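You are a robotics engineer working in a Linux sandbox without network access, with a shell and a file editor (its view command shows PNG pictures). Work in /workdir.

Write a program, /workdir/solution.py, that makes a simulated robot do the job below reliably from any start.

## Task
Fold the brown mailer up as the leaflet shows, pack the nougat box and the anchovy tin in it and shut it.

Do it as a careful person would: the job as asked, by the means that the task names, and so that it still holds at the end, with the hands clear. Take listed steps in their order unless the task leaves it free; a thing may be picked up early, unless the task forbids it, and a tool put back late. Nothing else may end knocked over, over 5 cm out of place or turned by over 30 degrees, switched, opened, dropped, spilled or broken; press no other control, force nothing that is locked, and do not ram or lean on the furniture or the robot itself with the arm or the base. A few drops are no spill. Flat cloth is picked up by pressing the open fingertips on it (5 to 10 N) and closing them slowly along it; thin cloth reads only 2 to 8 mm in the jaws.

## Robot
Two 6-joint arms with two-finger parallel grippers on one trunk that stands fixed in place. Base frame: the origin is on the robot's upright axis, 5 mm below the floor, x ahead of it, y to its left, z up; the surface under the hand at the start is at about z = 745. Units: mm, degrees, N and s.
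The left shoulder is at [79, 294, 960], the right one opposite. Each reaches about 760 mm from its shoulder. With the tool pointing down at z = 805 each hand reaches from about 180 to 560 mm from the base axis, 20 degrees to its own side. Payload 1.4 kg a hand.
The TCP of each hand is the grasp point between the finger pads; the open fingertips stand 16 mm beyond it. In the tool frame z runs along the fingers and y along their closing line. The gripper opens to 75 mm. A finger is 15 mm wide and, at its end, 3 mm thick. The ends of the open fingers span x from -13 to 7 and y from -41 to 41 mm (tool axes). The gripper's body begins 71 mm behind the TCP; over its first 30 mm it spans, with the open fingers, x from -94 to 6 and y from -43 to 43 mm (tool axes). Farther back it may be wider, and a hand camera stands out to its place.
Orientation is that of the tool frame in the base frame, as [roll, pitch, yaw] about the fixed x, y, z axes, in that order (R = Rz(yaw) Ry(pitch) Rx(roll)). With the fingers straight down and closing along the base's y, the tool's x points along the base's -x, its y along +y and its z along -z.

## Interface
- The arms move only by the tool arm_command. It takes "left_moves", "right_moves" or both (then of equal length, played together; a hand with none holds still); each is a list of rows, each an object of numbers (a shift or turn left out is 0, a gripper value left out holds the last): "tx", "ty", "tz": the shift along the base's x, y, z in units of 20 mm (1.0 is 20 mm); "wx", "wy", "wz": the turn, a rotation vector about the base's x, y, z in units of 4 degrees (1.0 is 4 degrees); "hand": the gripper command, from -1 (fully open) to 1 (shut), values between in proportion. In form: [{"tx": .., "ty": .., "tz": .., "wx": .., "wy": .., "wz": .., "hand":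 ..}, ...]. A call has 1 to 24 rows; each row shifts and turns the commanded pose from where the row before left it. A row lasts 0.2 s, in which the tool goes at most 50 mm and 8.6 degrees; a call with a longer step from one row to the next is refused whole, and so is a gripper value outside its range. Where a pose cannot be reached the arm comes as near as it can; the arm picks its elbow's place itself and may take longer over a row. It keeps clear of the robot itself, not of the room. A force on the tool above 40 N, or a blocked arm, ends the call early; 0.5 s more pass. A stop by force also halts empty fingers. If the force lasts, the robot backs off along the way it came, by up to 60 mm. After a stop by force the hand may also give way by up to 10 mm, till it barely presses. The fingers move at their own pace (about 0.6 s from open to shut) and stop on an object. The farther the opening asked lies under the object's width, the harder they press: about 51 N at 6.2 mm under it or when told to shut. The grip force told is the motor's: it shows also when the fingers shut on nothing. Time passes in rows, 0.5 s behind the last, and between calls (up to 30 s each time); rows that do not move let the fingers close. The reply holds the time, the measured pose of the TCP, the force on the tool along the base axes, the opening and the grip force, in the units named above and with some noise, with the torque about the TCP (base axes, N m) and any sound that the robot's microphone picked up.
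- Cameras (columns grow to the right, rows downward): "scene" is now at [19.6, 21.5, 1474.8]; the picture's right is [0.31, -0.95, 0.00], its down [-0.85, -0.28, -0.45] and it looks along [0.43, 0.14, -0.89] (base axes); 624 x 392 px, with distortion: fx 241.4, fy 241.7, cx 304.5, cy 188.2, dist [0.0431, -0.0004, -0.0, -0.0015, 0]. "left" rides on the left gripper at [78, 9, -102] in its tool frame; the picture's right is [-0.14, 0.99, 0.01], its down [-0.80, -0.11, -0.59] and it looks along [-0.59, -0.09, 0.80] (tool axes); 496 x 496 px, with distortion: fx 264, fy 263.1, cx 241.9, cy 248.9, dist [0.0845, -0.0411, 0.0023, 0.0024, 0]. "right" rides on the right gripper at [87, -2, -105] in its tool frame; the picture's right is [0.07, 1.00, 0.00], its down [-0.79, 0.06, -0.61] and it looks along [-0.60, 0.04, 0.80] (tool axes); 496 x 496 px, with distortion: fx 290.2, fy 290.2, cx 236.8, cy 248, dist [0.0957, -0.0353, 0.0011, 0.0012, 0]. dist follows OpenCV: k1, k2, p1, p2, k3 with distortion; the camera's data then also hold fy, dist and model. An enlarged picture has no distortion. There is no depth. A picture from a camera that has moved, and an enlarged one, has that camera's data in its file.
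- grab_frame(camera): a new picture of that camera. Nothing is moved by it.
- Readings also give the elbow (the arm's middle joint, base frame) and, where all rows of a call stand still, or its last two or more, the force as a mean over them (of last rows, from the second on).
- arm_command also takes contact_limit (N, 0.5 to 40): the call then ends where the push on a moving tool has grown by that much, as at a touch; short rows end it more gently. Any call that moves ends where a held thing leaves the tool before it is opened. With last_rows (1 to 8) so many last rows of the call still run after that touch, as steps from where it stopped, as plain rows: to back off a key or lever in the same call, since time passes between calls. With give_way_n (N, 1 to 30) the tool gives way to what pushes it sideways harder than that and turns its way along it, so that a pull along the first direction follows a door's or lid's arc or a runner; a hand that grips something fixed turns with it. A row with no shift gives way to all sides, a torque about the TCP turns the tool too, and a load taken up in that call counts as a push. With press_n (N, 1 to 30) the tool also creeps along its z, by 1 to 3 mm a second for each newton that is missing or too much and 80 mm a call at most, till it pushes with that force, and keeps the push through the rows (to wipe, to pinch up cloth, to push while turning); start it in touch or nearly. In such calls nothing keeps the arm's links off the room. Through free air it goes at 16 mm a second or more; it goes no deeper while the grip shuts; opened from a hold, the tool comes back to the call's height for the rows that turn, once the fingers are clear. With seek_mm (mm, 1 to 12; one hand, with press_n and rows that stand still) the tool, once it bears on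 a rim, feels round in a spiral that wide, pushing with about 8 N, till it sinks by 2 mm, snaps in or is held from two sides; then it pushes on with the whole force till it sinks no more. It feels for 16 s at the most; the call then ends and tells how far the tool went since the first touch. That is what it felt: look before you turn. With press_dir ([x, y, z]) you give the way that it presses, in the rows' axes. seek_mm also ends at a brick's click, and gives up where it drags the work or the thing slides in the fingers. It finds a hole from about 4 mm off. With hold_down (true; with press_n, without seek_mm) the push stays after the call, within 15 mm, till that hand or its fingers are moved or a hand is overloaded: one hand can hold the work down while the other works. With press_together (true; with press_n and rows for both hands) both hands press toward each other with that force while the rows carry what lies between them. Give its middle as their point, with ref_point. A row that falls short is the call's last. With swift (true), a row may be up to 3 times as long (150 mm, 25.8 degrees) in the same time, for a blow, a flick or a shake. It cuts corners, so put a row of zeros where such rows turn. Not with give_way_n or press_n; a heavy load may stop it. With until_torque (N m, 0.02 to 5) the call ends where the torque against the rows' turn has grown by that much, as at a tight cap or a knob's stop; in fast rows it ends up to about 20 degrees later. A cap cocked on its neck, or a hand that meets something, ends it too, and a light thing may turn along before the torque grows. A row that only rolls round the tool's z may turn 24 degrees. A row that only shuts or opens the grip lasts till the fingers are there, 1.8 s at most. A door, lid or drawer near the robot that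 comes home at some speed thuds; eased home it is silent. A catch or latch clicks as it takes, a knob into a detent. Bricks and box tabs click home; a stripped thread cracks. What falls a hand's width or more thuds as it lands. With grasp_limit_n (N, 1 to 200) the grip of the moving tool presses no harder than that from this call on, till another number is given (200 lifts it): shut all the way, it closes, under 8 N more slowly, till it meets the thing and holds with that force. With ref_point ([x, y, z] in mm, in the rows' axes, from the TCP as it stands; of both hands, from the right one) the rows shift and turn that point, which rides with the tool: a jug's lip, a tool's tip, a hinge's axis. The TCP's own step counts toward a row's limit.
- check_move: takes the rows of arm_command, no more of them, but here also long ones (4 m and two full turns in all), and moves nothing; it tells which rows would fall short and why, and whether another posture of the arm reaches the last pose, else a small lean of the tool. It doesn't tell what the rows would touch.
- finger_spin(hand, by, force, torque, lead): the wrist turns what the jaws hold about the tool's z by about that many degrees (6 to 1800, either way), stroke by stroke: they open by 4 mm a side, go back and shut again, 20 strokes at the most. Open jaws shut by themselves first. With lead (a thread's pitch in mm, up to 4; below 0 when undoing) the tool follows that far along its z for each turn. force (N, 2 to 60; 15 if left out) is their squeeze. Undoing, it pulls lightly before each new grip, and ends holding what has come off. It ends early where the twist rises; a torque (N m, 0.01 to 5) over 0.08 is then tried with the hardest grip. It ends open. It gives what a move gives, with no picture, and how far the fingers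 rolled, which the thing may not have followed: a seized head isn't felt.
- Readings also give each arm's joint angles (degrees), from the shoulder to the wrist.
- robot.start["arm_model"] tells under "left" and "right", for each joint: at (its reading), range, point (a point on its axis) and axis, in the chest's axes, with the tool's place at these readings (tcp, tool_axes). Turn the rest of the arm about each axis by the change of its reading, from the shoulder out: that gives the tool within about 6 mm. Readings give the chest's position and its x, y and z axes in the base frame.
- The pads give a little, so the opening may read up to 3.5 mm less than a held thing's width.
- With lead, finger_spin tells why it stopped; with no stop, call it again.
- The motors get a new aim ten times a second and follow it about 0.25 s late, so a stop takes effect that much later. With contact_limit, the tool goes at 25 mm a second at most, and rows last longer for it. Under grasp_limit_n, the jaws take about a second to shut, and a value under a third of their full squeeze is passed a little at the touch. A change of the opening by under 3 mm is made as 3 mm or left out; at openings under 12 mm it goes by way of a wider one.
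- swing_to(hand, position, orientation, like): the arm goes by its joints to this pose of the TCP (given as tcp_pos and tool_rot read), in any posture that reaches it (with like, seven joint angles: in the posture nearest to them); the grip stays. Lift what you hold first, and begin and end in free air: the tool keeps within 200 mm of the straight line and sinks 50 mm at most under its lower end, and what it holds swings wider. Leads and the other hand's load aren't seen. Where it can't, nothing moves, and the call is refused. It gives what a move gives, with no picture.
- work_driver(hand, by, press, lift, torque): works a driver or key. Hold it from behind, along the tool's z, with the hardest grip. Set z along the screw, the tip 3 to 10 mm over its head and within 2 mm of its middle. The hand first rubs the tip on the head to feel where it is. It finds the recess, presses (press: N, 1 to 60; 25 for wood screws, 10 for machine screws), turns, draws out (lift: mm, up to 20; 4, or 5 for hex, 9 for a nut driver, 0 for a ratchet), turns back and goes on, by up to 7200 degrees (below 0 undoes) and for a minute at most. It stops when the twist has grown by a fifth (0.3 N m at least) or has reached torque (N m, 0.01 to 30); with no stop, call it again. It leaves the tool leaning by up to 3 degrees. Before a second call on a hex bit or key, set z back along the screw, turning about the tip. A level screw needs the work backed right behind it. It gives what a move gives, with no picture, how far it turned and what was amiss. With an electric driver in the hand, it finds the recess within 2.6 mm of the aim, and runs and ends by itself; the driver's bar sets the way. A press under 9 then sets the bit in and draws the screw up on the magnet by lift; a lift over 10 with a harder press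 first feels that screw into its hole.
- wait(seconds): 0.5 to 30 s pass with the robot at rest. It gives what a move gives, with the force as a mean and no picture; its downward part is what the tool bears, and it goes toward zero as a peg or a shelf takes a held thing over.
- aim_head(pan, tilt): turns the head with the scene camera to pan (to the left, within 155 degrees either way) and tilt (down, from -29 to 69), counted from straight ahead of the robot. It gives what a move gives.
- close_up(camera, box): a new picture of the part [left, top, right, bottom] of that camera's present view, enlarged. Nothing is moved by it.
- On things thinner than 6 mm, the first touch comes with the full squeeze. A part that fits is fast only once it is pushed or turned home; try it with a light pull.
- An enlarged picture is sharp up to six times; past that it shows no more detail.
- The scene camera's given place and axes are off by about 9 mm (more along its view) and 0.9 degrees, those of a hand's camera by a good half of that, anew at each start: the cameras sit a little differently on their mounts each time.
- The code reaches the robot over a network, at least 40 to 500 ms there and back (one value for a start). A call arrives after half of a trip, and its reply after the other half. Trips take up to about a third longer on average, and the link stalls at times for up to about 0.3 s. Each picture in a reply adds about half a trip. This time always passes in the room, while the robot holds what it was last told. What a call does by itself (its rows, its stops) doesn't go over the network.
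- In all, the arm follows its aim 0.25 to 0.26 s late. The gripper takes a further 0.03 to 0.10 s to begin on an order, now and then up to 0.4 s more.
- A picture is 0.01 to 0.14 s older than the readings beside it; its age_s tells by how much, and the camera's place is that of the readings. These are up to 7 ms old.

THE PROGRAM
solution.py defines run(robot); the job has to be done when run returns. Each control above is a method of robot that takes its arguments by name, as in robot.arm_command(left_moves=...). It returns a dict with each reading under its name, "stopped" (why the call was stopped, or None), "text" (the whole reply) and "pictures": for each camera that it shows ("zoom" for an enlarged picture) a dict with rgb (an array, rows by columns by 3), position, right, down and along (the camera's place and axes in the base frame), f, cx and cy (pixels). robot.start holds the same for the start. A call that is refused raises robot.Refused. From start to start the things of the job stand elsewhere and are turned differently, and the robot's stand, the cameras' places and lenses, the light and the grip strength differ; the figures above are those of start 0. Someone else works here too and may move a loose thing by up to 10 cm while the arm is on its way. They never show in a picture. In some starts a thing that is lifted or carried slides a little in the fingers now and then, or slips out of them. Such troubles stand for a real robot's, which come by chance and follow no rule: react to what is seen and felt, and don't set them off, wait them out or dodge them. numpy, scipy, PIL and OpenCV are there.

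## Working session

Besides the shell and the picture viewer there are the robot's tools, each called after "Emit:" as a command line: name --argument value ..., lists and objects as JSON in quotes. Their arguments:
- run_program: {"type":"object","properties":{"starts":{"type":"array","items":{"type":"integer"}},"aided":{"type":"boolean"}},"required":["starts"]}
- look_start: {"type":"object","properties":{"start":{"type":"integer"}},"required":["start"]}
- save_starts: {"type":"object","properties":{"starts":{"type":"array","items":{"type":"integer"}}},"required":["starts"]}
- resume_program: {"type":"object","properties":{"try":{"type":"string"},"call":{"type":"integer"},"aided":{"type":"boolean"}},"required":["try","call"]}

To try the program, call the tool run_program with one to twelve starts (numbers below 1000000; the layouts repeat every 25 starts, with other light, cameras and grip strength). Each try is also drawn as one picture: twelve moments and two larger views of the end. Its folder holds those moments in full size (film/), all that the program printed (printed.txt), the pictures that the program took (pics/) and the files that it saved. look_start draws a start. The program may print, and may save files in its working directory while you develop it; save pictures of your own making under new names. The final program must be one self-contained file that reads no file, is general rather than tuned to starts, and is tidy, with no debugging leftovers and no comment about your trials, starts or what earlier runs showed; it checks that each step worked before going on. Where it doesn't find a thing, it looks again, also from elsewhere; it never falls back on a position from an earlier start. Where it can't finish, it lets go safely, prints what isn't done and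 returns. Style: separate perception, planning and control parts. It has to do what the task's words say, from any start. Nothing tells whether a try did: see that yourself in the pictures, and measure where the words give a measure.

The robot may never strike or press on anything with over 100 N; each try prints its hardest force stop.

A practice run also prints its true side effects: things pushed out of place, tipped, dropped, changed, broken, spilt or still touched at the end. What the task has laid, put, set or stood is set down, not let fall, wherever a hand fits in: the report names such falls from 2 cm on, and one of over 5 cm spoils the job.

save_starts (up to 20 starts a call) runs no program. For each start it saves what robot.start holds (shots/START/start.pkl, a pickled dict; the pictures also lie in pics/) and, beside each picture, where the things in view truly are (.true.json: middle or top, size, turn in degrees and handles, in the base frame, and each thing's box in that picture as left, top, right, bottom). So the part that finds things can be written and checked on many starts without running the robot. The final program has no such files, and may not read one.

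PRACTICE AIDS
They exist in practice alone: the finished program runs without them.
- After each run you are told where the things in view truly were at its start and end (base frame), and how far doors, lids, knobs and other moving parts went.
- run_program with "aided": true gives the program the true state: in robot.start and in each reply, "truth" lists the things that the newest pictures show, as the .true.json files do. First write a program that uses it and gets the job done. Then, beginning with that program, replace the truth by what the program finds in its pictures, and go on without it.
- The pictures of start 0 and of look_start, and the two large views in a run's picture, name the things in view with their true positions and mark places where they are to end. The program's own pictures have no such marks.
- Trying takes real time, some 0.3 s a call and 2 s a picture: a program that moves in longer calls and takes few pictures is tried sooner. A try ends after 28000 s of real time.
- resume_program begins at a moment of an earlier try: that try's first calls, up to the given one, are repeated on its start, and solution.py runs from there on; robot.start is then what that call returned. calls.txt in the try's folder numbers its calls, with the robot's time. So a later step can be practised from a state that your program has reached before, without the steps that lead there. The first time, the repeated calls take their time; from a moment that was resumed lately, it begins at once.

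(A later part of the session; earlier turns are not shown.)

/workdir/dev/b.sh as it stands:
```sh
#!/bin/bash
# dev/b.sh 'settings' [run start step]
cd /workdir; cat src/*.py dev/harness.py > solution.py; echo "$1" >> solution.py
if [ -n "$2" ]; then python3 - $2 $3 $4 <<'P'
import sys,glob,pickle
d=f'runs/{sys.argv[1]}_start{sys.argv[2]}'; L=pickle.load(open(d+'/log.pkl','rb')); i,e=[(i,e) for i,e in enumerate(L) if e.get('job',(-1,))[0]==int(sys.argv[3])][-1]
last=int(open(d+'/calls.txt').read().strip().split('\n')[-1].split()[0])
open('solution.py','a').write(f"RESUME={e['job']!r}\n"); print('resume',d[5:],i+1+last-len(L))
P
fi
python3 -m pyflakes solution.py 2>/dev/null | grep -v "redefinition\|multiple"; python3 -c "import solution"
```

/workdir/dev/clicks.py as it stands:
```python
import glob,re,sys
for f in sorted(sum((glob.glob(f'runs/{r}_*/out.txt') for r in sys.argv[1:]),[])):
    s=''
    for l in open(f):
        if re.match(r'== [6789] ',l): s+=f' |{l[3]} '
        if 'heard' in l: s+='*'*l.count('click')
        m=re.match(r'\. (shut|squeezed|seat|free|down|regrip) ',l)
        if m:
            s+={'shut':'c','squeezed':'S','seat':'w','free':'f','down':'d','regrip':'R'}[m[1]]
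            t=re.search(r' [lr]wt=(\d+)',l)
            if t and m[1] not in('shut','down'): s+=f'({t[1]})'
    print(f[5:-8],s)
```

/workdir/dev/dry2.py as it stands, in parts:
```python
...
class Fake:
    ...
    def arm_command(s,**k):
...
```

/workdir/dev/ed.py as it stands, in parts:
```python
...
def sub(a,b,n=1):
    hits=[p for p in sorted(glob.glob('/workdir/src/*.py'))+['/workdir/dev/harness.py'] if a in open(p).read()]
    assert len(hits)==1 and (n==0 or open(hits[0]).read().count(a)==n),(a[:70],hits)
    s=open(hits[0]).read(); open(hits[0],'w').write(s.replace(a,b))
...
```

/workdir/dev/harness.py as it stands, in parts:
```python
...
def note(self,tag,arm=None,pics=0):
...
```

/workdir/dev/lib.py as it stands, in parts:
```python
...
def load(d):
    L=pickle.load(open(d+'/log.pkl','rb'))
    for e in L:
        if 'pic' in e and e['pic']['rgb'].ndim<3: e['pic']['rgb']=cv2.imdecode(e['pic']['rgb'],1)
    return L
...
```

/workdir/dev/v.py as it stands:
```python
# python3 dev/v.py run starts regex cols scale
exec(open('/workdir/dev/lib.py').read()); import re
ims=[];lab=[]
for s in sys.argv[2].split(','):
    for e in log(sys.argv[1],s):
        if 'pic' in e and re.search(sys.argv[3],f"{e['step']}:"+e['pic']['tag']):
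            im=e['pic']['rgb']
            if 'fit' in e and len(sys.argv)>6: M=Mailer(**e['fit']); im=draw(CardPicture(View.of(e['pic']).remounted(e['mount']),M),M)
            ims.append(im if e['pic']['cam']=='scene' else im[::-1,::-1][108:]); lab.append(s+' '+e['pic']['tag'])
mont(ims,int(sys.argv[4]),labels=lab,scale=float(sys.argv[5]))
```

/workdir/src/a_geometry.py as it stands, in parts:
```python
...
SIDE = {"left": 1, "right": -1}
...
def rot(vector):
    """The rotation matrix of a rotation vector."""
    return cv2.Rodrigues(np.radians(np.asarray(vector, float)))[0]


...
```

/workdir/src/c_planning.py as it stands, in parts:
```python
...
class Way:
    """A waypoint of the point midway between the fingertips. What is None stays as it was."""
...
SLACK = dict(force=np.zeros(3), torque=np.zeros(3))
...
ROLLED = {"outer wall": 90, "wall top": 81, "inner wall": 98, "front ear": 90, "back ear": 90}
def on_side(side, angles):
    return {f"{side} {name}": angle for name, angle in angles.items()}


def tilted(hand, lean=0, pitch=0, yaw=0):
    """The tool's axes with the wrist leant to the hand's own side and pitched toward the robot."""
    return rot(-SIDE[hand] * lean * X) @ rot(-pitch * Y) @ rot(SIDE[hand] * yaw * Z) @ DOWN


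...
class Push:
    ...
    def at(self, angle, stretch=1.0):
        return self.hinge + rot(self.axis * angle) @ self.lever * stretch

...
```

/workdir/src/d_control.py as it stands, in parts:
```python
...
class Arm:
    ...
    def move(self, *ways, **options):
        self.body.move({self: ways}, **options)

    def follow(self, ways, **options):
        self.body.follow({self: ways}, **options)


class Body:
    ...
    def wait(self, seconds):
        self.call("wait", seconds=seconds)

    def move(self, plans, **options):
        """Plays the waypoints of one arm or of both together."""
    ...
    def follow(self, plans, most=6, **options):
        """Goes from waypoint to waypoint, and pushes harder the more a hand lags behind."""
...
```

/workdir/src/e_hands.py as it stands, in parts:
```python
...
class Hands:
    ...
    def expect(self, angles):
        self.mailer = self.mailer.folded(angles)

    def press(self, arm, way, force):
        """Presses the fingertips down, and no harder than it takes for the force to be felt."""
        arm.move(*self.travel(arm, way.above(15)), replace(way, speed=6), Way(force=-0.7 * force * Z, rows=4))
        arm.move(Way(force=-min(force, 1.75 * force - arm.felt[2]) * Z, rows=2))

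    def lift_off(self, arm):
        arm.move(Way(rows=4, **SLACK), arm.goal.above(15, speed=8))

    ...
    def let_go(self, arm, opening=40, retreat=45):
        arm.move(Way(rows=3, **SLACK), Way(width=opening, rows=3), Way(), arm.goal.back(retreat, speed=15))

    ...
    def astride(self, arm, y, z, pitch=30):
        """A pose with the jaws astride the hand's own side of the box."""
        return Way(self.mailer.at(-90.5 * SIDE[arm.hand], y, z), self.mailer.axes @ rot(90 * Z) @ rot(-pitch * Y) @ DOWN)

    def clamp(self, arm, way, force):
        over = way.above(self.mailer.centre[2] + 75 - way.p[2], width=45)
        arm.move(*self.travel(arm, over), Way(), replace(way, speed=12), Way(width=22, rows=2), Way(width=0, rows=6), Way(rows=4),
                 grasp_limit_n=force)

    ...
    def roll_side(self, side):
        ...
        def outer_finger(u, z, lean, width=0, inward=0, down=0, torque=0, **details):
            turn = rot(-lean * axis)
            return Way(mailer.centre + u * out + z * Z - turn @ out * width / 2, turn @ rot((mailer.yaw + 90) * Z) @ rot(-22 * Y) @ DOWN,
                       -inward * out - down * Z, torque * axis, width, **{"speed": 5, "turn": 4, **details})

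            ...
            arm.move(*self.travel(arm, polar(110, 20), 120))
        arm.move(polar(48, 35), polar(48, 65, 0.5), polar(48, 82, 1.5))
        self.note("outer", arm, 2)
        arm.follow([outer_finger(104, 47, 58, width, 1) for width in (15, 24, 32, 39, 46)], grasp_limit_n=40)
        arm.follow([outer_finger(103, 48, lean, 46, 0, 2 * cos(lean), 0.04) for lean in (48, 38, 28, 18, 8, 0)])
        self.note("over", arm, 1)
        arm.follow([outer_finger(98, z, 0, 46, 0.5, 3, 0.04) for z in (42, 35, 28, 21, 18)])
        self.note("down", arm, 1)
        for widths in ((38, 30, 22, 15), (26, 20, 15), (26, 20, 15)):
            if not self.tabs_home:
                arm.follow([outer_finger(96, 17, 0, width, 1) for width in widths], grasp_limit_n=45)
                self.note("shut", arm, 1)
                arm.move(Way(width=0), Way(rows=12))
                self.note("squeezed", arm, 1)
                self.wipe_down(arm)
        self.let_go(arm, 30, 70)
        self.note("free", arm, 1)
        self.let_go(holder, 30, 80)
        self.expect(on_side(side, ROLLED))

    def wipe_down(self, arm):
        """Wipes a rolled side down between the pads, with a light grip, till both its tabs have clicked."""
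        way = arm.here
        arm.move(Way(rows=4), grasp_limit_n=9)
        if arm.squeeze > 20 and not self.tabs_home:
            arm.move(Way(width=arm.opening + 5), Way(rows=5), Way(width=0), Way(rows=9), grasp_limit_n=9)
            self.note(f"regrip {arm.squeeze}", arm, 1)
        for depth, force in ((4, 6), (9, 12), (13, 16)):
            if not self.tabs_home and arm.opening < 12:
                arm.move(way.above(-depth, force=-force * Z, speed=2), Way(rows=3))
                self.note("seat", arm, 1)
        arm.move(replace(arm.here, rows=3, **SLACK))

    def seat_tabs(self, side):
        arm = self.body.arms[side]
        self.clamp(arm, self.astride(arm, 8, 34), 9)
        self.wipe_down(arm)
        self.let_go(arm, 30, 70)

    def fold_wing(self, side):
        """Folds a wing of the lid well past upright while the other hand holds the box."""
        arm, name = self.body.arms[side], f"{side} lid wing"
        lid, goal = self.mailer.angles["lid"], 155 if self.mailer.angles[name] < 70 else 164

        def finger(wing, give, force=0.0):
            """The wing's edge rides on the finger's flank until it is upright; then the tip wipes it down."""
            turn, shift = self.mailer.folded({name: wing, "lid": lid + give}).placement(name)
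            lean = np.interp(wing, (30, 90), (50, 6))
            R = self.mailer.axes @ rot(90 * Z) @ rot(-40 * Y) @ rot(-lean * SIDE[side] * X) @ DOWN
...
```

View /workdir/dev/m.png

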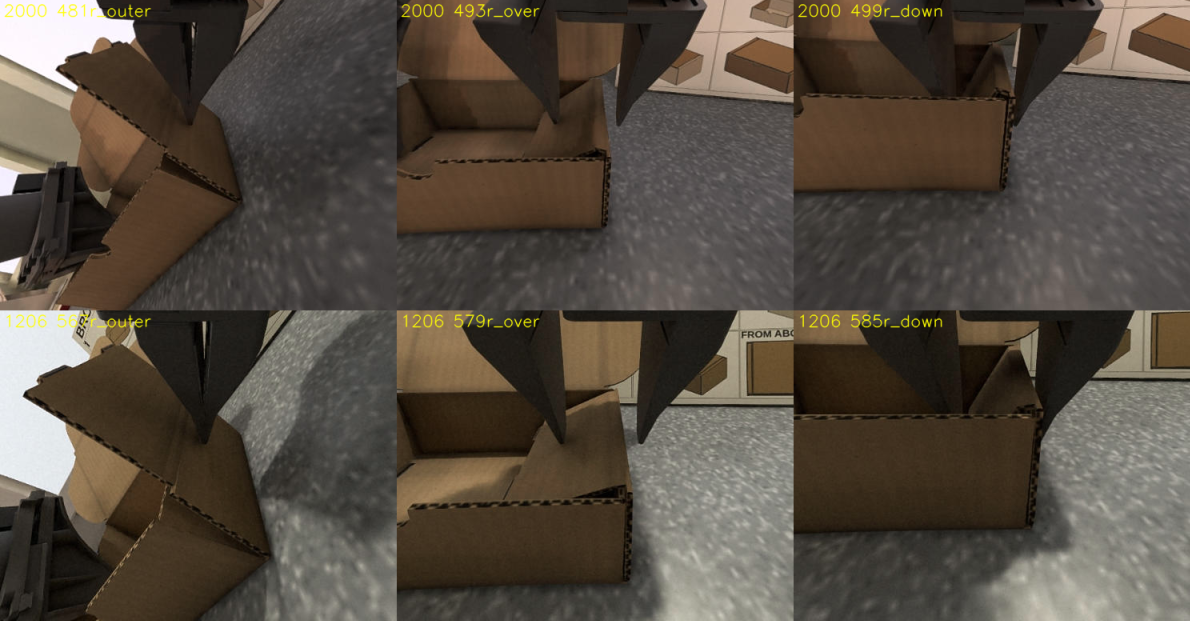

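```bash
cd /workdir && tail -1 runs/075_start2000/calls.txt | cut -c1-80; python3 - <<'E'
import pickle
L=pickle.load(open('runs/075_start2000/log.pkl','rb')); print(len(L), L[504]['call'], L[504]['right_grip_force'])
E
cat > solution.py <<'E'
def run(robot):
    def g(ws,**k):
        r=robot.arm_command(right_moves=[{'hand':1-w/37.5} for w in ws],**k); return f"{r['right_grip_width']}/{r['right_grip_force']:.0f}"+('*' if r.get('heard') else '')
    def top():
        T={t['name']:t for t in robot.grab_frame(camera='right')['truth']}; return T['brown mailer right wall top']['now']
    tests={'w9':lambda:g([9]*10,grasp_limit_n=200),'w8':lambda:g([8]*10,grasp_limit_n=200),'w7':lambda:g([7]*10,grasp_limit_n=200),'w8.5l45':lambda:g([8.5]*10),
     'l6':lambda:g([0]*10,grasp_limit_n=6),'l3':lambda:g([0]*10,grasp_limit_n=3),'l9':lambda:g([0]*10,grasp_limit_n=9),
     'o14l6':lambda:g([14]*4+[0]*12,grasp_limit_n=6),'o14,l6':lambda:(g([14]*4),g([0]*12,grasp_limit_n=6))[1],'o14,l9':lambda:(g([14]*4),g([0]*12,grasp_limit_n=9))[1],'o14w8':lambda:g([14]*4+[8]*8,grasp_limit_n=200)}
    for n,t in tests.items():
        o=[]
        for _ in range(3):
            g([15]*4,grasp_limit_n=45); a=g([0]*13); o.append(a+'>'+t())
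        print(n,*o,top())
E
```

```text
744 1468.8 s wait
744 arm_command 42.7
```

Emit:
resume_program --try "075_start2000" --call 505 --aided true

```text
start 2000: the program ran to its end; ended at 1248 s after 116 calls; force stops 0; side effects: parcel left front ear is still touched; parcel left back ear is still touched; parcel right side is still touched; parcel right inner is still touched; picture: runs/076_start2000/film.png
truly, at the start (base frame, mm): brown mailer middle [375.0, 78.0, 747.0], turned -71.0 degrees; nougat box middle [330.0, 462.0, 754.0], turned 44.0 degrees; brown mailer inside top [379.0, 80.0, 748.0], turned -71.0 degrees; anchovy tin middle [382.0, -292.0, 755.0], turned 9.0 degrees; brown mailer right front ear middle [334.0, -56.0, 747.0], turned to -0.0 degrees (shut 90.0, open 0.0); brown mailer right outer wall middle [416.0, -39.0, 747.0], turned to -0.0 degrees (shut 90.0, open 0.0); brown mailer right wall top middle [427.0, -71.0, 747.0], turned to 0.0 degrees (shut 90.0, open 0.0); brown mailer right inner wall middle [438.0, -102.0, 747.0], turned to 0.0 degrees (shut 90.0, open 0.0); brown mailer front wall middle [296.0, 51.0, 747.0], turned to 0.0 degrees (shut 90.0, open 0.0); brown mailer right back ear middle [491.0, -2.0, 747.0], turned to -0.0 degrees (shut 90.0, open 0.0); brown mailer left front ear middle [259.0, 158.0, 747.0], turned to -0.0 degrees (shut 90.0, open 0.0); brown mailer left outer wall middle [334.0, 195.0, 747.0], turned to -0.0 degrees (shut 90.0, open 0.0); brown mailer left wall top middle [323.0, 227.0, 747.0], turned to 0.0 degrees (shut 90.0, open 0.0); brown mailer left inner wall middle [312.0, 259.0, 747.0], turned to 0.0 degrees (shut 90.0, open 0.0); brown mailer back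 wall middle [455.0, 106.0, 747.0], turned to -0.0 degrees (shut 90.0, open 0.0); brown mailer left back ear middle [416.0, 213.0, 747.0], turned to 0.0 degrees (shut 90.0, open 0.0)
truly, at the end (base frame, mm): brown mailer middle [397.0, 50.0, 747.0], turned -88.0 degrees; nougat box middle [340.0, 511.0, 754.0], turned -1.0 degrees; brown mailer inside top [400.0, 50.0, 748.0], turned -88.0 degrees; anchovy tin middle [390.0, -401.0, 755.0], turned 0.0 degrees; brown mailer right outer wall middle [400.0, -43.0, 777.0], turned to 89.8 degrees (shut 90.0, open 0.0); brown mailer right inner wall middle [400.0, -37.0, 779.0], turned to 103.2 degrees (shut 90.0, open 0.0); brown mailer right front ear middle [369.0, -41.0, 777.0], turned to 89.5 degrees (shut 90.0, open 0.0); brown mailer left back ear middle [422.0, 141.0, 775.0], turned to 91.2 degrees (shut 90.0, open 0.0); brown mailer right wall top middle [400.0, -40.0, 809.0], turned to 77.0 degrees (shut 90.0, open 0.0); brown mailer left front ear middle [362.0, 138.0, 776.0], turned to 91.3 degrees (shut 90.0, open 0.0); brown mailer right back ear middle [430.0, -39.0, 775.0], turned to 89.5 degrees (shut 90.0, open 0.0); brown mailer left outer wall middle [391.0, 174.0, 747.0], turned to 0.7 degrees (shut 90.0, open 0.0); brown mailer left wall top middle [390.0, 208.0, 748.0], turned to -0.0 degrees (shut 90.0, open 0.0); brown mailer front wall middle [342.0, 48.0, 777.0], turned to 88.3 degrees (shut 90.0, open 0.0); brown mailer back wall middle [450.0, 52.0, 777.0], turned to 91.3 degrees (shut 90.0, open 0.0); brown mailer left inner wall middle [388.0, 241.0, 748.0], turned to -0.0 degrees (shut 90.0, open 0.0)
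truly, parts that move: brown mailer right front ear turns from 90 (shut) to 0 (open) degrees: -0 at the start, -77 to 150.1 on the way, 89.5 at the end; brown mailer right outer wall turns from 90 (shut) to 0 (open) degrees: -0 at the start, -0 to 90.4 on the way, 89.8 at the end; brown mailer right wall top turns from 90 (shut) to 0 (open) degrees: 0 at the start, -1.4 to 77.1 on the way, 77 at the end; brown mailer right inner wall turns from 90 (shut) to 0 (open) degrees: 0 at the start, -1.4 to 107.2 on the way, 103.2 at the end; brown mailer front wall turns from 90 (shut) to 0 (open) degrees: 0 at the start, 0 to 160.6 on the way, 88.3 at the end; brown mailer right back ear turns from 90 (shut) to 0 (open) degrees: -0 at the start, -72.9 to 148.9 on the way, 89.5 at the end; brown mailer left front ear turns from 90 (shut) to 0 (open) degrees: -0 at the start, -77 to 148.1 on the way, 91.3 at the end; brown mailer left outer wall turns from 90 (shut) to 0 (open) degrees: -0 at the start, -0 to 1.2 on the way, 0.7 at the end
w9 8.6/42>8.8/27 8.6/45>12.2/2 8.6/42>13.0/0 73.9
w8 8.6/41>9.2/10 8.6/43>9.2/10 8.6/37>8.6/38 74.1
w7 8.6/41>8.8/20 8.6/43>8.8/20 8.6/46>8.8/20 74.4
w8.5l45 8.6/44>8.8/30 8.6/41>8.8/26 8.6/43>8.8/30 74.7
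l6 8.6/40>9.2/8 8.6/42>9.2/9 8.6/42>9.2/8 74.7
l3 8.6/42>9.4/6 8.6/38>8.6/37 8.6/42>9.4/6 74.8
l9 8.6/42>9.2/13 8.6/43>9.2/12 8.6/42>9.2/13 75.1
o14l6 8.6/43>8.8/28 8.6/42>8.8/27 8.6/43>8.8/27 75.7
o14,l6 8.6/43>8.8/27 8.6/44>9.0/18 8.6/43>8.8/27 76.3
o14,l9 8.6/42>8.8/28 8.6/43>8.8/27 8.6/42>8.8/27 76.9
o14w8 8.6/43>9.2/10 8.6/37>9.2/9 8.6/42>9.2/10 77.0
```

```bash
cd /workdir && dev/b.sh '
def exp(j):
    H=j.hands; arm=H.right; t=j.body.robot
    for a in (H.left,H.right): a.start_from(*a.read_pose()); a.width=0
    t.grab_frame(camera="right"); m=t.truth["brown mailer"]; H.mailer=replace(H.mailer,centre=vec(m["centre"][0],m["centre"][1],H.mailer.centre[2])+OFF,yaw=m["yaw"])
    H.note("start",arm,1); way=arm.here
    for k in range(2):
        arm.move(Way(width=14),Way(rows=2),way.above(12,speed=5,**SLACK),Way(width=8),Way(rows=7),grasp_limit_n=200)
        H.note(f"pinch {arm.squeeze}",arm,1); w=arm.here
        for d,f in ((4,6),(9,12),(13,16),(18,20)):
            arm.move(w.above(-d,force=-f*Z,speed=2),Way(rows=3)); H.note(f"seat {t.truth.get("right wall top",{}).get("now")}",arm,1)
        arm.move(replace(arm.here,rows=3,**SLACK))
    H.let_go(arm,30,70); H.note("free",arm,1)
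    for k in range(2): j.body.wait(30); H.note("wait",arm,1); print(t.truth["right wall top"]["now"])
    top=replace(H.astride(arm,0,62.5,20),width=0)
    arm.move(*H.travel(arm,top.above(12),80),replace(top,speed=4))
    for f in (5,10,15,20,25):
        arm.move(Way(force=-f*Z,rows=3),Way(rows=5)); H.note("top",arm,1); print(t.truth["right wall top"]["now"])
    j.body.wait(6); H.lift_off(arm)
    for k in range(6): H.note("wait",arm,1); print(t.truth["right wall top"]["now"]); j.body.wait(30)
Job.steps=lambda j:[("x",lambda:exp(j))]*7
OFF=vec(0,0,0)
' 075 2000 6; grep LOOK runs/075_start2000/out.txt | sed -n 12,16p | cut -c1-80
```

```text
resume 075_start2000 461
LOOK #397 t748 q0.97 398 49 -89 (+7 +3 +0 +1) fw=87 bw=83 t=12 lfe=86 lbe=84
LOOK #460 t848 q0.98 400 48 -89 (+8 +4 +0 +1) rfe=87 rbe=89
LOOK #469 t878 q0.98 404 48 -87 (+8 +3 +0 +1) bw=90 t=6
LOOK #547 t1005 q0.97 405 52 -87 (+9 +3 +0 +0) fw=86 bw=93 row=90 rwt=83(75) riw
LOOK #558 t1030 q0.97 404 49 -86 (+9 +3 +0 +1)
```

```bash
cd /workdir && echo 'OFF=vec(8,3,0)' >> solution.py
```

```text
(no output)
```

Emit:
resume_program --try "075_start2000" --call 505 --aided true

```text
start 2000: the program ran to its end; ended at 1258 s after 56 calls; force stops 0; side effects: parcel left front ear is still touched; parcel left back ear is still touched; picture: runs/077_start2000/film.png
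truly, at the start (base frame, mm): brown mailer middle [375.0, 78.0, 747.0], turned -71.0 degrees; nougat box middle [330.0, 462.0, 754.0], turned 44.0 degrees; brown mailer inside top [379.0, 80.0, 748.0], turned -71.0 degrees; anchovy tin middle [382.0, -292.0, 755.0], turned 9.0 degrees; brown mailer right front ear middle [334.0, -56.0, 747.0], turned to -0.0 degrees (shut 90.0, open 0.0); brown mailer right outer wall middle [416.0, -39.0, 747.0], turned to -0.0 degrees (shut 90.0, open 0.0); brown mailer right wall top middle [427.0, -71.0, 747.0], turned to 0.0 degrees (shut 90.0, open 0.0); brown mailer right inner wall middle [438.0, -102.0, 747.0], turned to 0.0 degrees (shut 90.0, open 0.0); brown mailer front wall middle [296.0, 51.0, 747.0], turned to 0.0 degrees (shut 90.0, open 0.0); brown mailer right back ear middle [491.0, -2.0, 747.0], turned to -0.0 degrees (shut 90.0, open 0.0); brown mailer left front ear middle [259.0, 158.0, 747.0], turned to -0.0 degrees (shut 90.0, open 0.0); brown mailer left outer wall middle [334.0, 195.0, 747.0], turned to -0.0 degrees (shut 90.0, open 0.0); brown mailer left wall top middle [323.0, 227.0, 747.0], turned to 0.0 degrees (shut 90.0, open 0.0); brown mailer left inner wall middle [312.0, 259.0, 747.0], turned to 0.0 degrees (shut 90.0, open 0.0); brown mailer back wall middle [455.0, 106.0, 747.0], turned to -0.0 degrees (shut 90.0, open 0.0); brown mailer left back ear middle [416.0, 213.0, 747.0], turned to 0.0 degrees (shut 90.0, open 0.0)
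truly, at the end (base frame, mm): brown mailer middle [397.0, 47.0, 747.0], turned -87.0 degrees; brown mailer inside top [401.0, 47.0, 748.0], turned -87.0 degrees; brown mailer left front ear middle [362.0, 135.0, 777.0], turned to 90.4 degrees (shut 90.0, open 0.0); brown mailer left back ear middle [422.0, 138.0, 775.0], turned to 90.4 degrees (shut 90.0, open 0.0); brown mailer right wall top middle [401.0, -43.0, 809.0], turned to 73.0 degrees (shut 90.0, open 0.0); brown mailer left outer wall middle [391.0, 171.0, 747.0], turned to 0.7 degrees (shut 90.0, open 0.0); brown mailer right inner wall middle [401.0, -39.0, 780.0], turned to 106.0 degrees (shut 90.0, open 0.0); brown mailer right outer wall middle [401.0, -46.0, 777.0], turned to 89.8 degrees (shut 90.0, open 0.0); brown mailer left wall top middle [389.0, 205.0, 747.0], turned to -0.0 degrees (shut 90.0, open 0.0); brown mailer right front ear middle [370.0, -44.0, 777.0], turned to 89.5 degrees (shut 90.0, open 0.0); brown mailer right lid wing middle [487.0, -53.0, 849.0], turned to 0.4 degrees (shut 90.0, open 0.0); brown mailer left inner wall middle [388.0, 238.0, 748.0], turned to -0.0 degrees (shut 90.0, open 0.0); brown mailer front wall middle [342.0, 45.0, 777.0], turned to 88.3 degrees (shut 90.0, open 0.0); brown mailer back wall middle [450.0, 50.0, 777.0], turned to 91.3 degrees (shut 90.0, open 0.0); brown mailer left lid wing middle [477.0, 155.0, 849.0], turned to -0.4 degrees (shut 90.0, open 0.0); brown mailer lid middle [482.0, 51.0, 849.0], turned to -39.8 degrees (shut 90.0, open 0.0)
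truly, parts that move: brown mailer right front ear turns from 90 (shut) to 0 (open) degrees: -0 at the start, -0 to 89.5 on the way, 89.5 at the end; brown mailer right outer wall turns from 90 (shut) to 0 (open) degrees: -0 at the start, -0 to 89.9 on the way, 89.8 at the end; brown mailer right wall top turns from 90 (shut) to 0 (open) degrees: 0 at the start, 0 to 73.1 on the way, 73 at the end; brown mailer right inner wall turns from 90 (shut) to 0 (open) degrees: 0 at the start, 0 to 107.7 on the way, 106 at the end; brown mailer front wall turns from 90 (shut) to 0 (open) degrees: 0 at the start, 0 to 88.3 on the way, 88.3 at the end; brown mailer right back ear turns from 90 (shut) to 0 (open) degrees: -0 at the start, -0 to -0 on the way, -0 at the end; brown mailer left front ear turns from 90 (shut) to 0 (open) degrees: -0 at the start, -0 to 90.8 on the way, 90.4 at the end; brown mailer left outer wall turns from 90 (shut) to 0 (open) degrees: -0 at the start, -0 to 0.8 on the way, 0.7 at the end
```

```bash
cd /workdir && cut -c1-130 runs/077_*/out.txt
```

```text
== 6 x #0 t943 cpu0
. start #2 t943 r e[0 0 0] F[0 0 0] w8.6 | 396 50 -87 bw=91 fw=88 lbe=91 lfe=91 l=-40 rfe=90 riw=107 row=90 rwt=73
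. pinch 9.8 #4 t948 r e[0 -1 6] F[0 0 0] w9.4 | 396 49 -87
. seat 72.5 #6 t951 r e[-1 -1 2] F[0 0 -6] w9.2 | 396 49 -87
. seat 72.5 #8 t954 r e[-2 -1 5] F[0 0 -12] w9.2 | 396 49 -87
. seat 72.5 #10 t956 r e[-3 -2 8] F[0 0 -16] w9.2 | 396 49 -87
. seat 72.6 #12 t958 r e[-5 -4 10] F[0 0 -20] w9.2 | 396 49 -87
. pinch 26.1 #15 t964 r e[-2 -1 7] F[0 0 0] w9.0 | 396 48 -87
. seat 72.6 #17 t967 r e[0 -1 4] F[0 0 -6] w9.0 | 396 48 -87
. seat 72.5 #19 t970 r e[-1 -2 7] F[0 0 -12] w9.2 | 396 48 -87
. seat 72.4 #21 t972 r e[-2 -3 9] F[0 0 -16] w9.2 | 396 48 -87
. seat 72.4 #23 t974 r e[-4 -4 12] F[0 0 -20] w9.2 | 396 48 -87
. free #26 t980 r e[2 -6 8] F[0 0 0] w30.2 | 396 47 -87
. wait #28 t1011 r e[0 -8 8] F[0 0 0] w30.2 | 396 47 -87
73.1
. wait #30 t1042 r e[0 -8 8] F[0 0 0] w30.2 | 396 47 -87
73.0
. top #33 t1048 r e[-8 -15 -7] F[0 0 -5] w0.0 | 396 47 -87
73.0
. top #35 t1050 r e[-22 -26 -22] F[0 0 -10] w0.0 | 396 47 -87
73.0
. top #37 t1054 r e[-33 -35 -34] F[0 0 -15] w0.0 | 396 47 -87
73.0
. top #39 t1056 r e[-45 -45 -46] F[0 0 -20] w0.0 | 396 47 -87
73.0
. top #41 t1059 r e[-61 -58 -57] F[0 0 -25] w0.0 | 396 47 -87
73.0
. wait #44 t1069 r e[4 -6 8] F[0 0 0] w0.0 | 397 47 -87
73.0
. wait #46 t1100 r e[2 -8 8] F[0 0 0] w0.0 | 397 47 -87
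73.0
. wait #48 t1131 r e[2 -8 8] F[0 0 0] w0.0 | 397 47 -87
73.0
. wait #50 t1162 r e[2 -8 8] F[0 0 0] w0.0 | 397 47 -87
73.0
. wait #52 t1194 r e[2 -8 8] F[0 0 0] w0.0 | 397 47 -87
73.0
. wait #54 t1225 r e[2 -8 8] F[0 0 0] w0.0 | 397 47 -87
73.0
DONE
```

```bash
cd /workdir && python3 - <<'E'
import pickle,glob
for d in sorted(glob.glob('runs/069*')+glob.glob('runs/070*')+glob.glob('runs/075*')):
    L=[e for e in pickle.load(open(d+'/log.pkl','rb')) if 'left_tcp_pos' in e]; o=[]
    for a,b,c in zip(L,L[1:],L[2:]):
        if b['kw'].get('grasp_limit_n')==9:
            h='left' if 'left_moves' in b['kw'] else 'right'
            if len(b['kw'][h+'_moves'])==4 and a[h+'_grip_force']>33: o.append(f"{h[0]}{a[h+'_grip_force']:.0f}>{b[h+'_grip_force']:.0f}")
    mx={h:max(e[h+'_grip_force'] for e in L) for h in('right','left')}
    print(d[5:],*o,mx)
E
ls runs/071_start1001/film
```

```text
069_start75 {'right': 41.8, 'left': 52.1}
069_start77 {'right': 44.6, 'left': 44.2}
069_start83 {'right': 51.7, 'left': 41.7}
069_start84 {'right': 45.8, 'left': 45.8}
069_start85 {'right': 42.4, 'left': 43.3}
069_start86 {'right': 41.3, 'left': 41.6}
069_start89 {'right': 45.3, 'left': 45.1}
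069_start90 {'right': 42.4, 'left': 51.5}
070_start92 {'right': 45.9, 'left': 46.1}
070_start93 {'right': 43.4, 'left': 41.5}
070_start94 {'right': 43.4, 'left': 52.4}
070_start95 {'right': 42.9, 'left': 43.0}
070_start96 {'right': 50.3, 'left': 50.4}
070_start97 {'right': 50.5, 'left': 50.3}
070_start98 {'right': 42.3, 'left': 41.5}
070_start99 l41>42 {'right': 46.3, 'left': 45.7}
075_start1103 l43>42 l41>42 {'right': 45.5, 'left': 45.3}
075_start1206 r43>42 r44>44 r41>42 {'right': 50.6, 'left': 46.6}
075_start2000 r43>13 r44>12 r43>13 l46>13 {'right': 44.2, 'left': 45.9}
075_start2102 r41>42 r41>41 r41>42 l42>42 {'right': 44.5, 'left': 44.7}
075_start2204 r43>13 l38>38 {'right': 43.1, 'left': 52.3}
075_start2305 r40>41 r41>41 l41>41 l41>12 l42>40 {'right': 43.7, 'left': 43.8}
075_start2408 r44>12 l37>37 {'right': 44.1, 'left': 40.0}
075_start2509 r40>41 r42>43 l42>42 l41>41 {'right': 46.4, 'left': 46.2}
00_0s.png
01_45s.png
02_93s.png
03_148s.png
04_227s.png
05_353s.png
06_490s.png
07_643s.png
08_804s.png
09_995s.png
10_1229s.png
11_1505s.png
```

```bash
cd /workdir && python3 dev/v.py 075 2204 '^(4:.*(r_lifted|r_sprung)|6:.*l_outer|9:.*r_tucked|5:.*pushed)' 4 0.75; grep -n "def tilted" -A8 src/*.py; grep -n "class Way" -A28 src/*.py | cut -c1-170; grep -n "JOINT_LOW\|JOINT_HIGH\|^TIP\|FINGERTIP" src/a_geometry.py | head -5
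```

```text
src/c_planning.py:42:def tilted(hand, lean=0, pitch=0, yaw=0):
src/c_planning.py-43-    """The tool's axes with the wrist leant to the hand's own side and pitched toward the robot."""
src/c_planning.py-44-    return rot(-SIDE[hand] * lean * X) @ rot(-pitch * Y) @ rot(SIDE[hand] * yaw * Z) @ DOWN
src/c_planning.py-45-
src/c_planning.py-46-
src/c_planning.py-47-def aside(hand):
src/c_planning.py-48-    return Way(vec(290, 420 * SIDE[hand], 1110), tilted(hand, 0, 60, 25), speed=45, by_joints=True)
src/c_planning.py-49-
src/c_planning.py-50-
src/c_planning.py:10:class Way:
src/c_planning.py-11-    """A waypoint of the point midway between the fingertips. What is None stays as it was."""
src/c_planning.py-12-    p: np.ndarray = None
src/c_planning.py-13-    R: np.ndarray = None
src/c_planning.py-14-    force: np.ndarray = None  # what the hand is to exert there
src/c_planning.py-15-    torque: np.ndarray = None
src/c_planning.py-16-    width: float = None
src/c_planning.py-17-    speed: float = 25  # mm a row
src/c_planning.py-18-    turn: float = 6  # degrees a row
src/c_planning.py-19-    rows: int = 1
src/c_planning.py-20-    by_joints: bool = False
src/c_planning.py-21-
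src/c_planning.py-22-    def back(self, distance, **changes):
src/c_planning.py-23-        return replace(self, p=self.p - distance * self.R[:, 2], **changes)
src/c_planning.py-24-
src/c_planning.py-25-    def above(self, height, **changes):
src/c_planning.py-26-        return replace(self, p=self.p + height * Z, **changes)
src/c_planning.py-27-
src/c_planning.py-28-
src/c_planning.py-29-SLACK = dict(force=np.zeros(3), torque=np.zeros(3))
src/c_planning.py-30-READY = {"left": vec(290, 350, 950), "right": vec(290, -240, 950)}
src/c_planning.py-31-
src/c_planning.py-32-WALLS_UP = {"front wall": 90, "back wall": 87, "lid": -44}
src/c_planning.py-33-HALF_ROLLED = {"outer wall": 52, "wall top": 50, "inner wall": 60}
src/c_planning.py-34-AJAR = {"lid": 52, "tuck": 68}
src/c_planning.py-35-ROLLED = {"outer wall": 90, "wall top": 81, "inner wall": 98, "front ear": 90, "back ear": 90}
src/c_planning.py-36-
src/c_planning.py-37-
src/c_planning.py-38-def on_side(side, angles):
80:JOINT_LOW = vec(-140, -88, 20, -88, -88, -118)
81:JOINT_HIGH = vec(140, 118, 175, 88, 88, 118)
86:FINGERTIP = vec(0, 0, 16)  # from the TCP, in tool axes
128:    tip = p + R @ FINGERTIP
164:        return p + self.shift + R @ FINGERTIP, R
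```

View /workdir/dev/m.png

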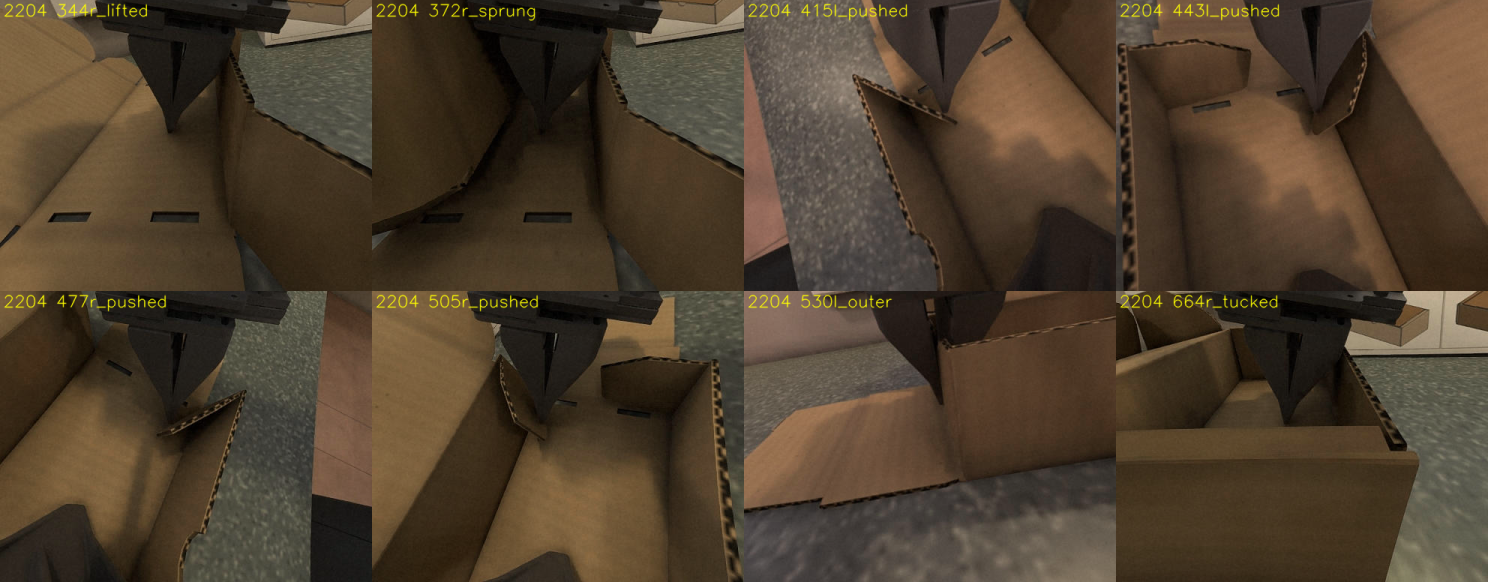

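```bash
cd /workdir && cat dev/ed.py && python3 - <<'E'
exec(open('/workdir/dev/ed.py').read())
sub('''        arm.move(Way(rows=4), grasp_limit_n=9)
        if arm.squeeze > 20 and not self.tabs_home:
            arm.move(Way(width=arm.opening + 5), Way(rows=5), Way(width=0), Way(rows=9), grasp_limit_n=9)
            self.note(f"regrip {arm.squeeze}", arm, 1)
''','''        for limit in (7, 4, 1):  # the gripper leaves out a change that is too small
            if arm.squeeze > 18 and not self.tabs_home:
                arm.move(Way(rows=4), grasp_limit_n=limit)
                self.note(f"regrip {arm.squeeze}", arm, 1)
''')
sub('''        for widths in ((38, 30, 22, 15), (26, 20, 15), (26, 20, 15)):
            if not self.tabs_home:
                arm.follow([outer_finger(96, 17, 0, width, 1) for width in widths], grasp_limit_n=45)
                self.note("shut", arm, 1)
                arm.move(Way(width=0), Way(rows=12))
                self.note("squeezed", arm, 1)
                self.wipe_down(arm)
        self.let_go(arm, 30, 70)
        self.note("free", arm, 1)
        self.let_go(holder, 30, 80)
        self.expect(on_side(side, ROLLED))
''','''        arm.follow([outer_finger(96, 17, 0, width, 1) for width in (38, 30, 22, 15)], grasp_limit_n=46)
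        self.note("shut", arm, 1)
        arm.move(Way(width=0), Way(rows=12))
        self.note("squeezed", arm, 1)
        self.wipe_down(arm)
        self.let_go(holder, 30, 80)
        self.press_down(arm)
        self.expect(on_side(side, ROLLED))
''')
sub('''        arm.move(replace(arm.here, rows=3, **SLACK))

    def seat_tabs(self, side):
        arm = self.body.arms[side]
        self.clamp(arm, self.astride(arm, 8, 34), 9)
        self.wipe_down(arm)
        self.let_go(arm, 30, 70)
''','''        arm.move(replace(arm.here, rows=3, **SLACK))
        self.let_go(arm, 30, 70)
        self.note("free", arm, 1)

    def press_down(self, arm):
        """Presses on a rolled side with a finger's flank, which takes its tabs to the bottom of their slots."""
        self.press(arm, Way(self.mailer.at(-78 * SIDE[arm.hand], 0, 62), self.mailer.axes @ rot(90 * Z) @ tilted(arm.hand, 52, 22), width=0), 24)
        self.body.wait(6)
        self.note(f"top {arm.felt}", arm, 1)
        self.lift_off(arm)

    def seat_tabs(self, side):
        arm = self.body.arms[side]
        self.clamp(arm, self.astride(arm, 4, 18, 24), 46)
        self.wipe_down(arm)
        self.press_down(arm)
''')
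E
grep -n "cycle" src/*.py; sed -i 's/shut|squeezed|seat|free|down|regrip/shut|squeezed|seat|free|down|regrip|top/; s/'"'regrip':'R'"'/'"'regrip':'R','top':'P'"'/' dev/clicks.py; dev/b.sh 'UPTO=8' 075 2000 6
```

```text
import glob
def sub(a,b,n=1):
    hits=[p for p in sorted(glob.glob('/workdir/src/*.py'))+['/workdir/dev/harness.py'] if a in open(p).read()]
    assert len(hits)==1 and (n==0 or open(hits[0]).read().count(a)==n),(a[:70],hits)
    s=open(hits[0]).read(); open(hits[0],'w').write(s.replace(a,b))
def fn(file,head,new):
    """replaces a def/class that begins with head"""
    p=glob.glob(f'/workdir/src/{file}*')[0]; L=open(p).read().split('\n'); I=[i for i,l in enumerate(L) if l.lstrip().startswith(head)]; assert len(I)==1,(head,I)
    i=I[0]; ind=len(L[i])-len(L[i].lstrip()); j=i+1
    while j<len(L) and (not L[j].strip() or len(L[j])-len(L[j].lstrip())>ind): j+=1
    if new:
        while not L[j-1].strip(): j-=1
    open(p,'w').write('\n'.join(L[:i]+(new.strip('\n').split('\n') if new else [])+L[j:]))
src/a_geometry.py:9:from itertools import cycle, product
resume 075_start2000 461
```

Emit:
resume_program --try "075_start2000" --call 461 --aided true

```text
start 2000: the program ran to its end; ended at 1393 s after 256 calls; force stops 0; side effects: none; picture: runs/078_start2000/film.png
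truly, at the start (base frame, mm): brown mailer middle [375.0, 78.0, 747.0], turned -71.0 degrees; nougat box middle [330.0, 462.0, 754.0], turned 44.0 degrees; brown mailer inside top [379.0, 80.0, 748.0], turned -71.0 degrees; anchovy tin middle [382.0, -292.0, 755.0], turned 9.0 degrees; brown mailer right front ear middle [334.0, -56.0, 747.0], turned to -0.0 degrees (shut 90.0, open 0.0); brown mailer right outer wall middle [416.0, -39.0, 747.0], turned to -0.0 degrees (shut 90.0, open 0.0); brown mailer right wall top middle [427.0, -71.0, 747.0], turned to 0.0 degrees (shut 90.0, open 0.0); brown mailer right inner wall middle [438.0, -102.0, 747.0], turned to 0.0 degrees (shut 90.0, open 0.0); brown mailer front wall middle [296.0, 51.0, 747.0], turned to 0.0 degrees (shut 90.0, open 0.0); brown mailer right back ear middle [491.0, -2.0, 747.0], turned to -0.0 degrees (shut 90.0, open 0.0); brown mailer left front ear middle [259.0, 158.0, 747.0], turned to -0.0 degrees (shut 90.0, open 0.0); brown mailer left outer wall middle [334.0, 195.0, 747.0], turned to -0.0 degrees (shut 90.0, open 0.0); brown mailer left wall top middle [323.0, 227.0, 747.0], turned to 0.0 degrees (shut 90.0, open 0.0); brown mailer left inner wall middle [312.0, 259.0, 747.0], turned to 0.0 degrees (shut 90.0, open 0.0); brown mailer back wall middle [455.0, 106.0, 747.0], turned to -0.0 degrees (shut 90.0, open 0.0); brown mailer left back ear middle [416.0, 213.0, 747.0], turned to 0.0 degrees (shut 90.0, open 0.0)
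truly, at the end (base frame, mm): brown mailer middle [403.0, 39.0, 747.0], turned -83.0 degrees; nougat box middle [340.0, 511.0, 754.0], turned -1.0 degrees; brown mailer inside top [407.0, 39.0, 748.0], turned -83.0 degrees; anchovy tin middle [390.0, -401.0, 755.0], turned 0.0 degrees; brown mailer right wall top middle [414.0, -51.0, 808.0], turned to 92.6 degrees (shut 90.0, open 0.0); brown mailer left wall top middle [393.0, 128.0, 808.0], turned to 93.0 degrees (shut 90.0, open 0.0); brown mailer left lid wing middle [479.0, 153.0, 849.0], turned to -0.4 degrees (shut 90.0, open 0.0); brown mailer left front ear middle [363.0, 125.0, 776.0], turned to 89.5 degrees (shut 90.0, open 0.0); brown mailer right outer wall middle [414.0, -54.0, 777.0], turned to 89.6 degrees (shut 90.0, open 0.0); brown mailer left outer wall middle [392.0, 132.0, 777.0], turned to 89.6 degrees (shut 90.0, open 0.0); brown mailer right inner wall middle [413.0, -47.0, 777.0], turned to 86.7 degrees (shut 90.0, open 0.0); brown mailer left inner wall middle [393.0, 125.0, 777.0], turned to 86.3 degrees (shut 90.0, open 0.0); brown mailer right lid wing middle [502.0, -55.0, 849.0], turned to 0.4 degrees (shut 90.0, open 0.0); brown mailer front wall middle [349.0, 33.0, 777.0], turned to 89.6 degrees (shut 90.0, open 0.0); mailer leaflet middle [630.0, -290.0, 878.0], turned -102.0 degrees; brown mailer lid middle [490.0, 49.0, 848.0], turned to -38.8 degrees (shut 90.0, open 0.0)
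truly, parts that move: brown mailer right front ear turns from 90 (shut) to 0 (open) degrees: -0 at the start, -77 to 150.1 on the way, 89.5 at the end; brown mailer right outer wall turns from 90 (shut) to 0 (open) degrees: -0 at the start, -0.1 to 90.4 on the way, 89.6 at the end; brown mailer right wall top turns from 90 (shut) to 0 (open) degrees: 0 at the start, 0 to 99.5 on the way, 92.6 at the end; brown mailer right inner wall turns from 90 (shut) to 0 (open) degrees: 0 at the start, 0 to 107.5 on the way, 86.7 at the end; brown mailer front wall turns from 90 (shut) to 0 (open) degrees: 0 at the start, 0 to 160.6 on the way, 89.6 at the end; brown mailer right back ear turns from 90 (shut) to 0 (open) degrees: -0 at the start, -72.9 to 148.9 on the way, 89.5 at the end; brown mailer left front ear turns from 90 (shut) to 0 (open) degrees: -0 at the start, -77 to 148.1 on the way, 89.5 at the end; brown mailer left outer wall turns from 90 (shut) to 0 (open) degrees: -0 at the start, -0 to 90.4 on the way, 89.6 at the end
```

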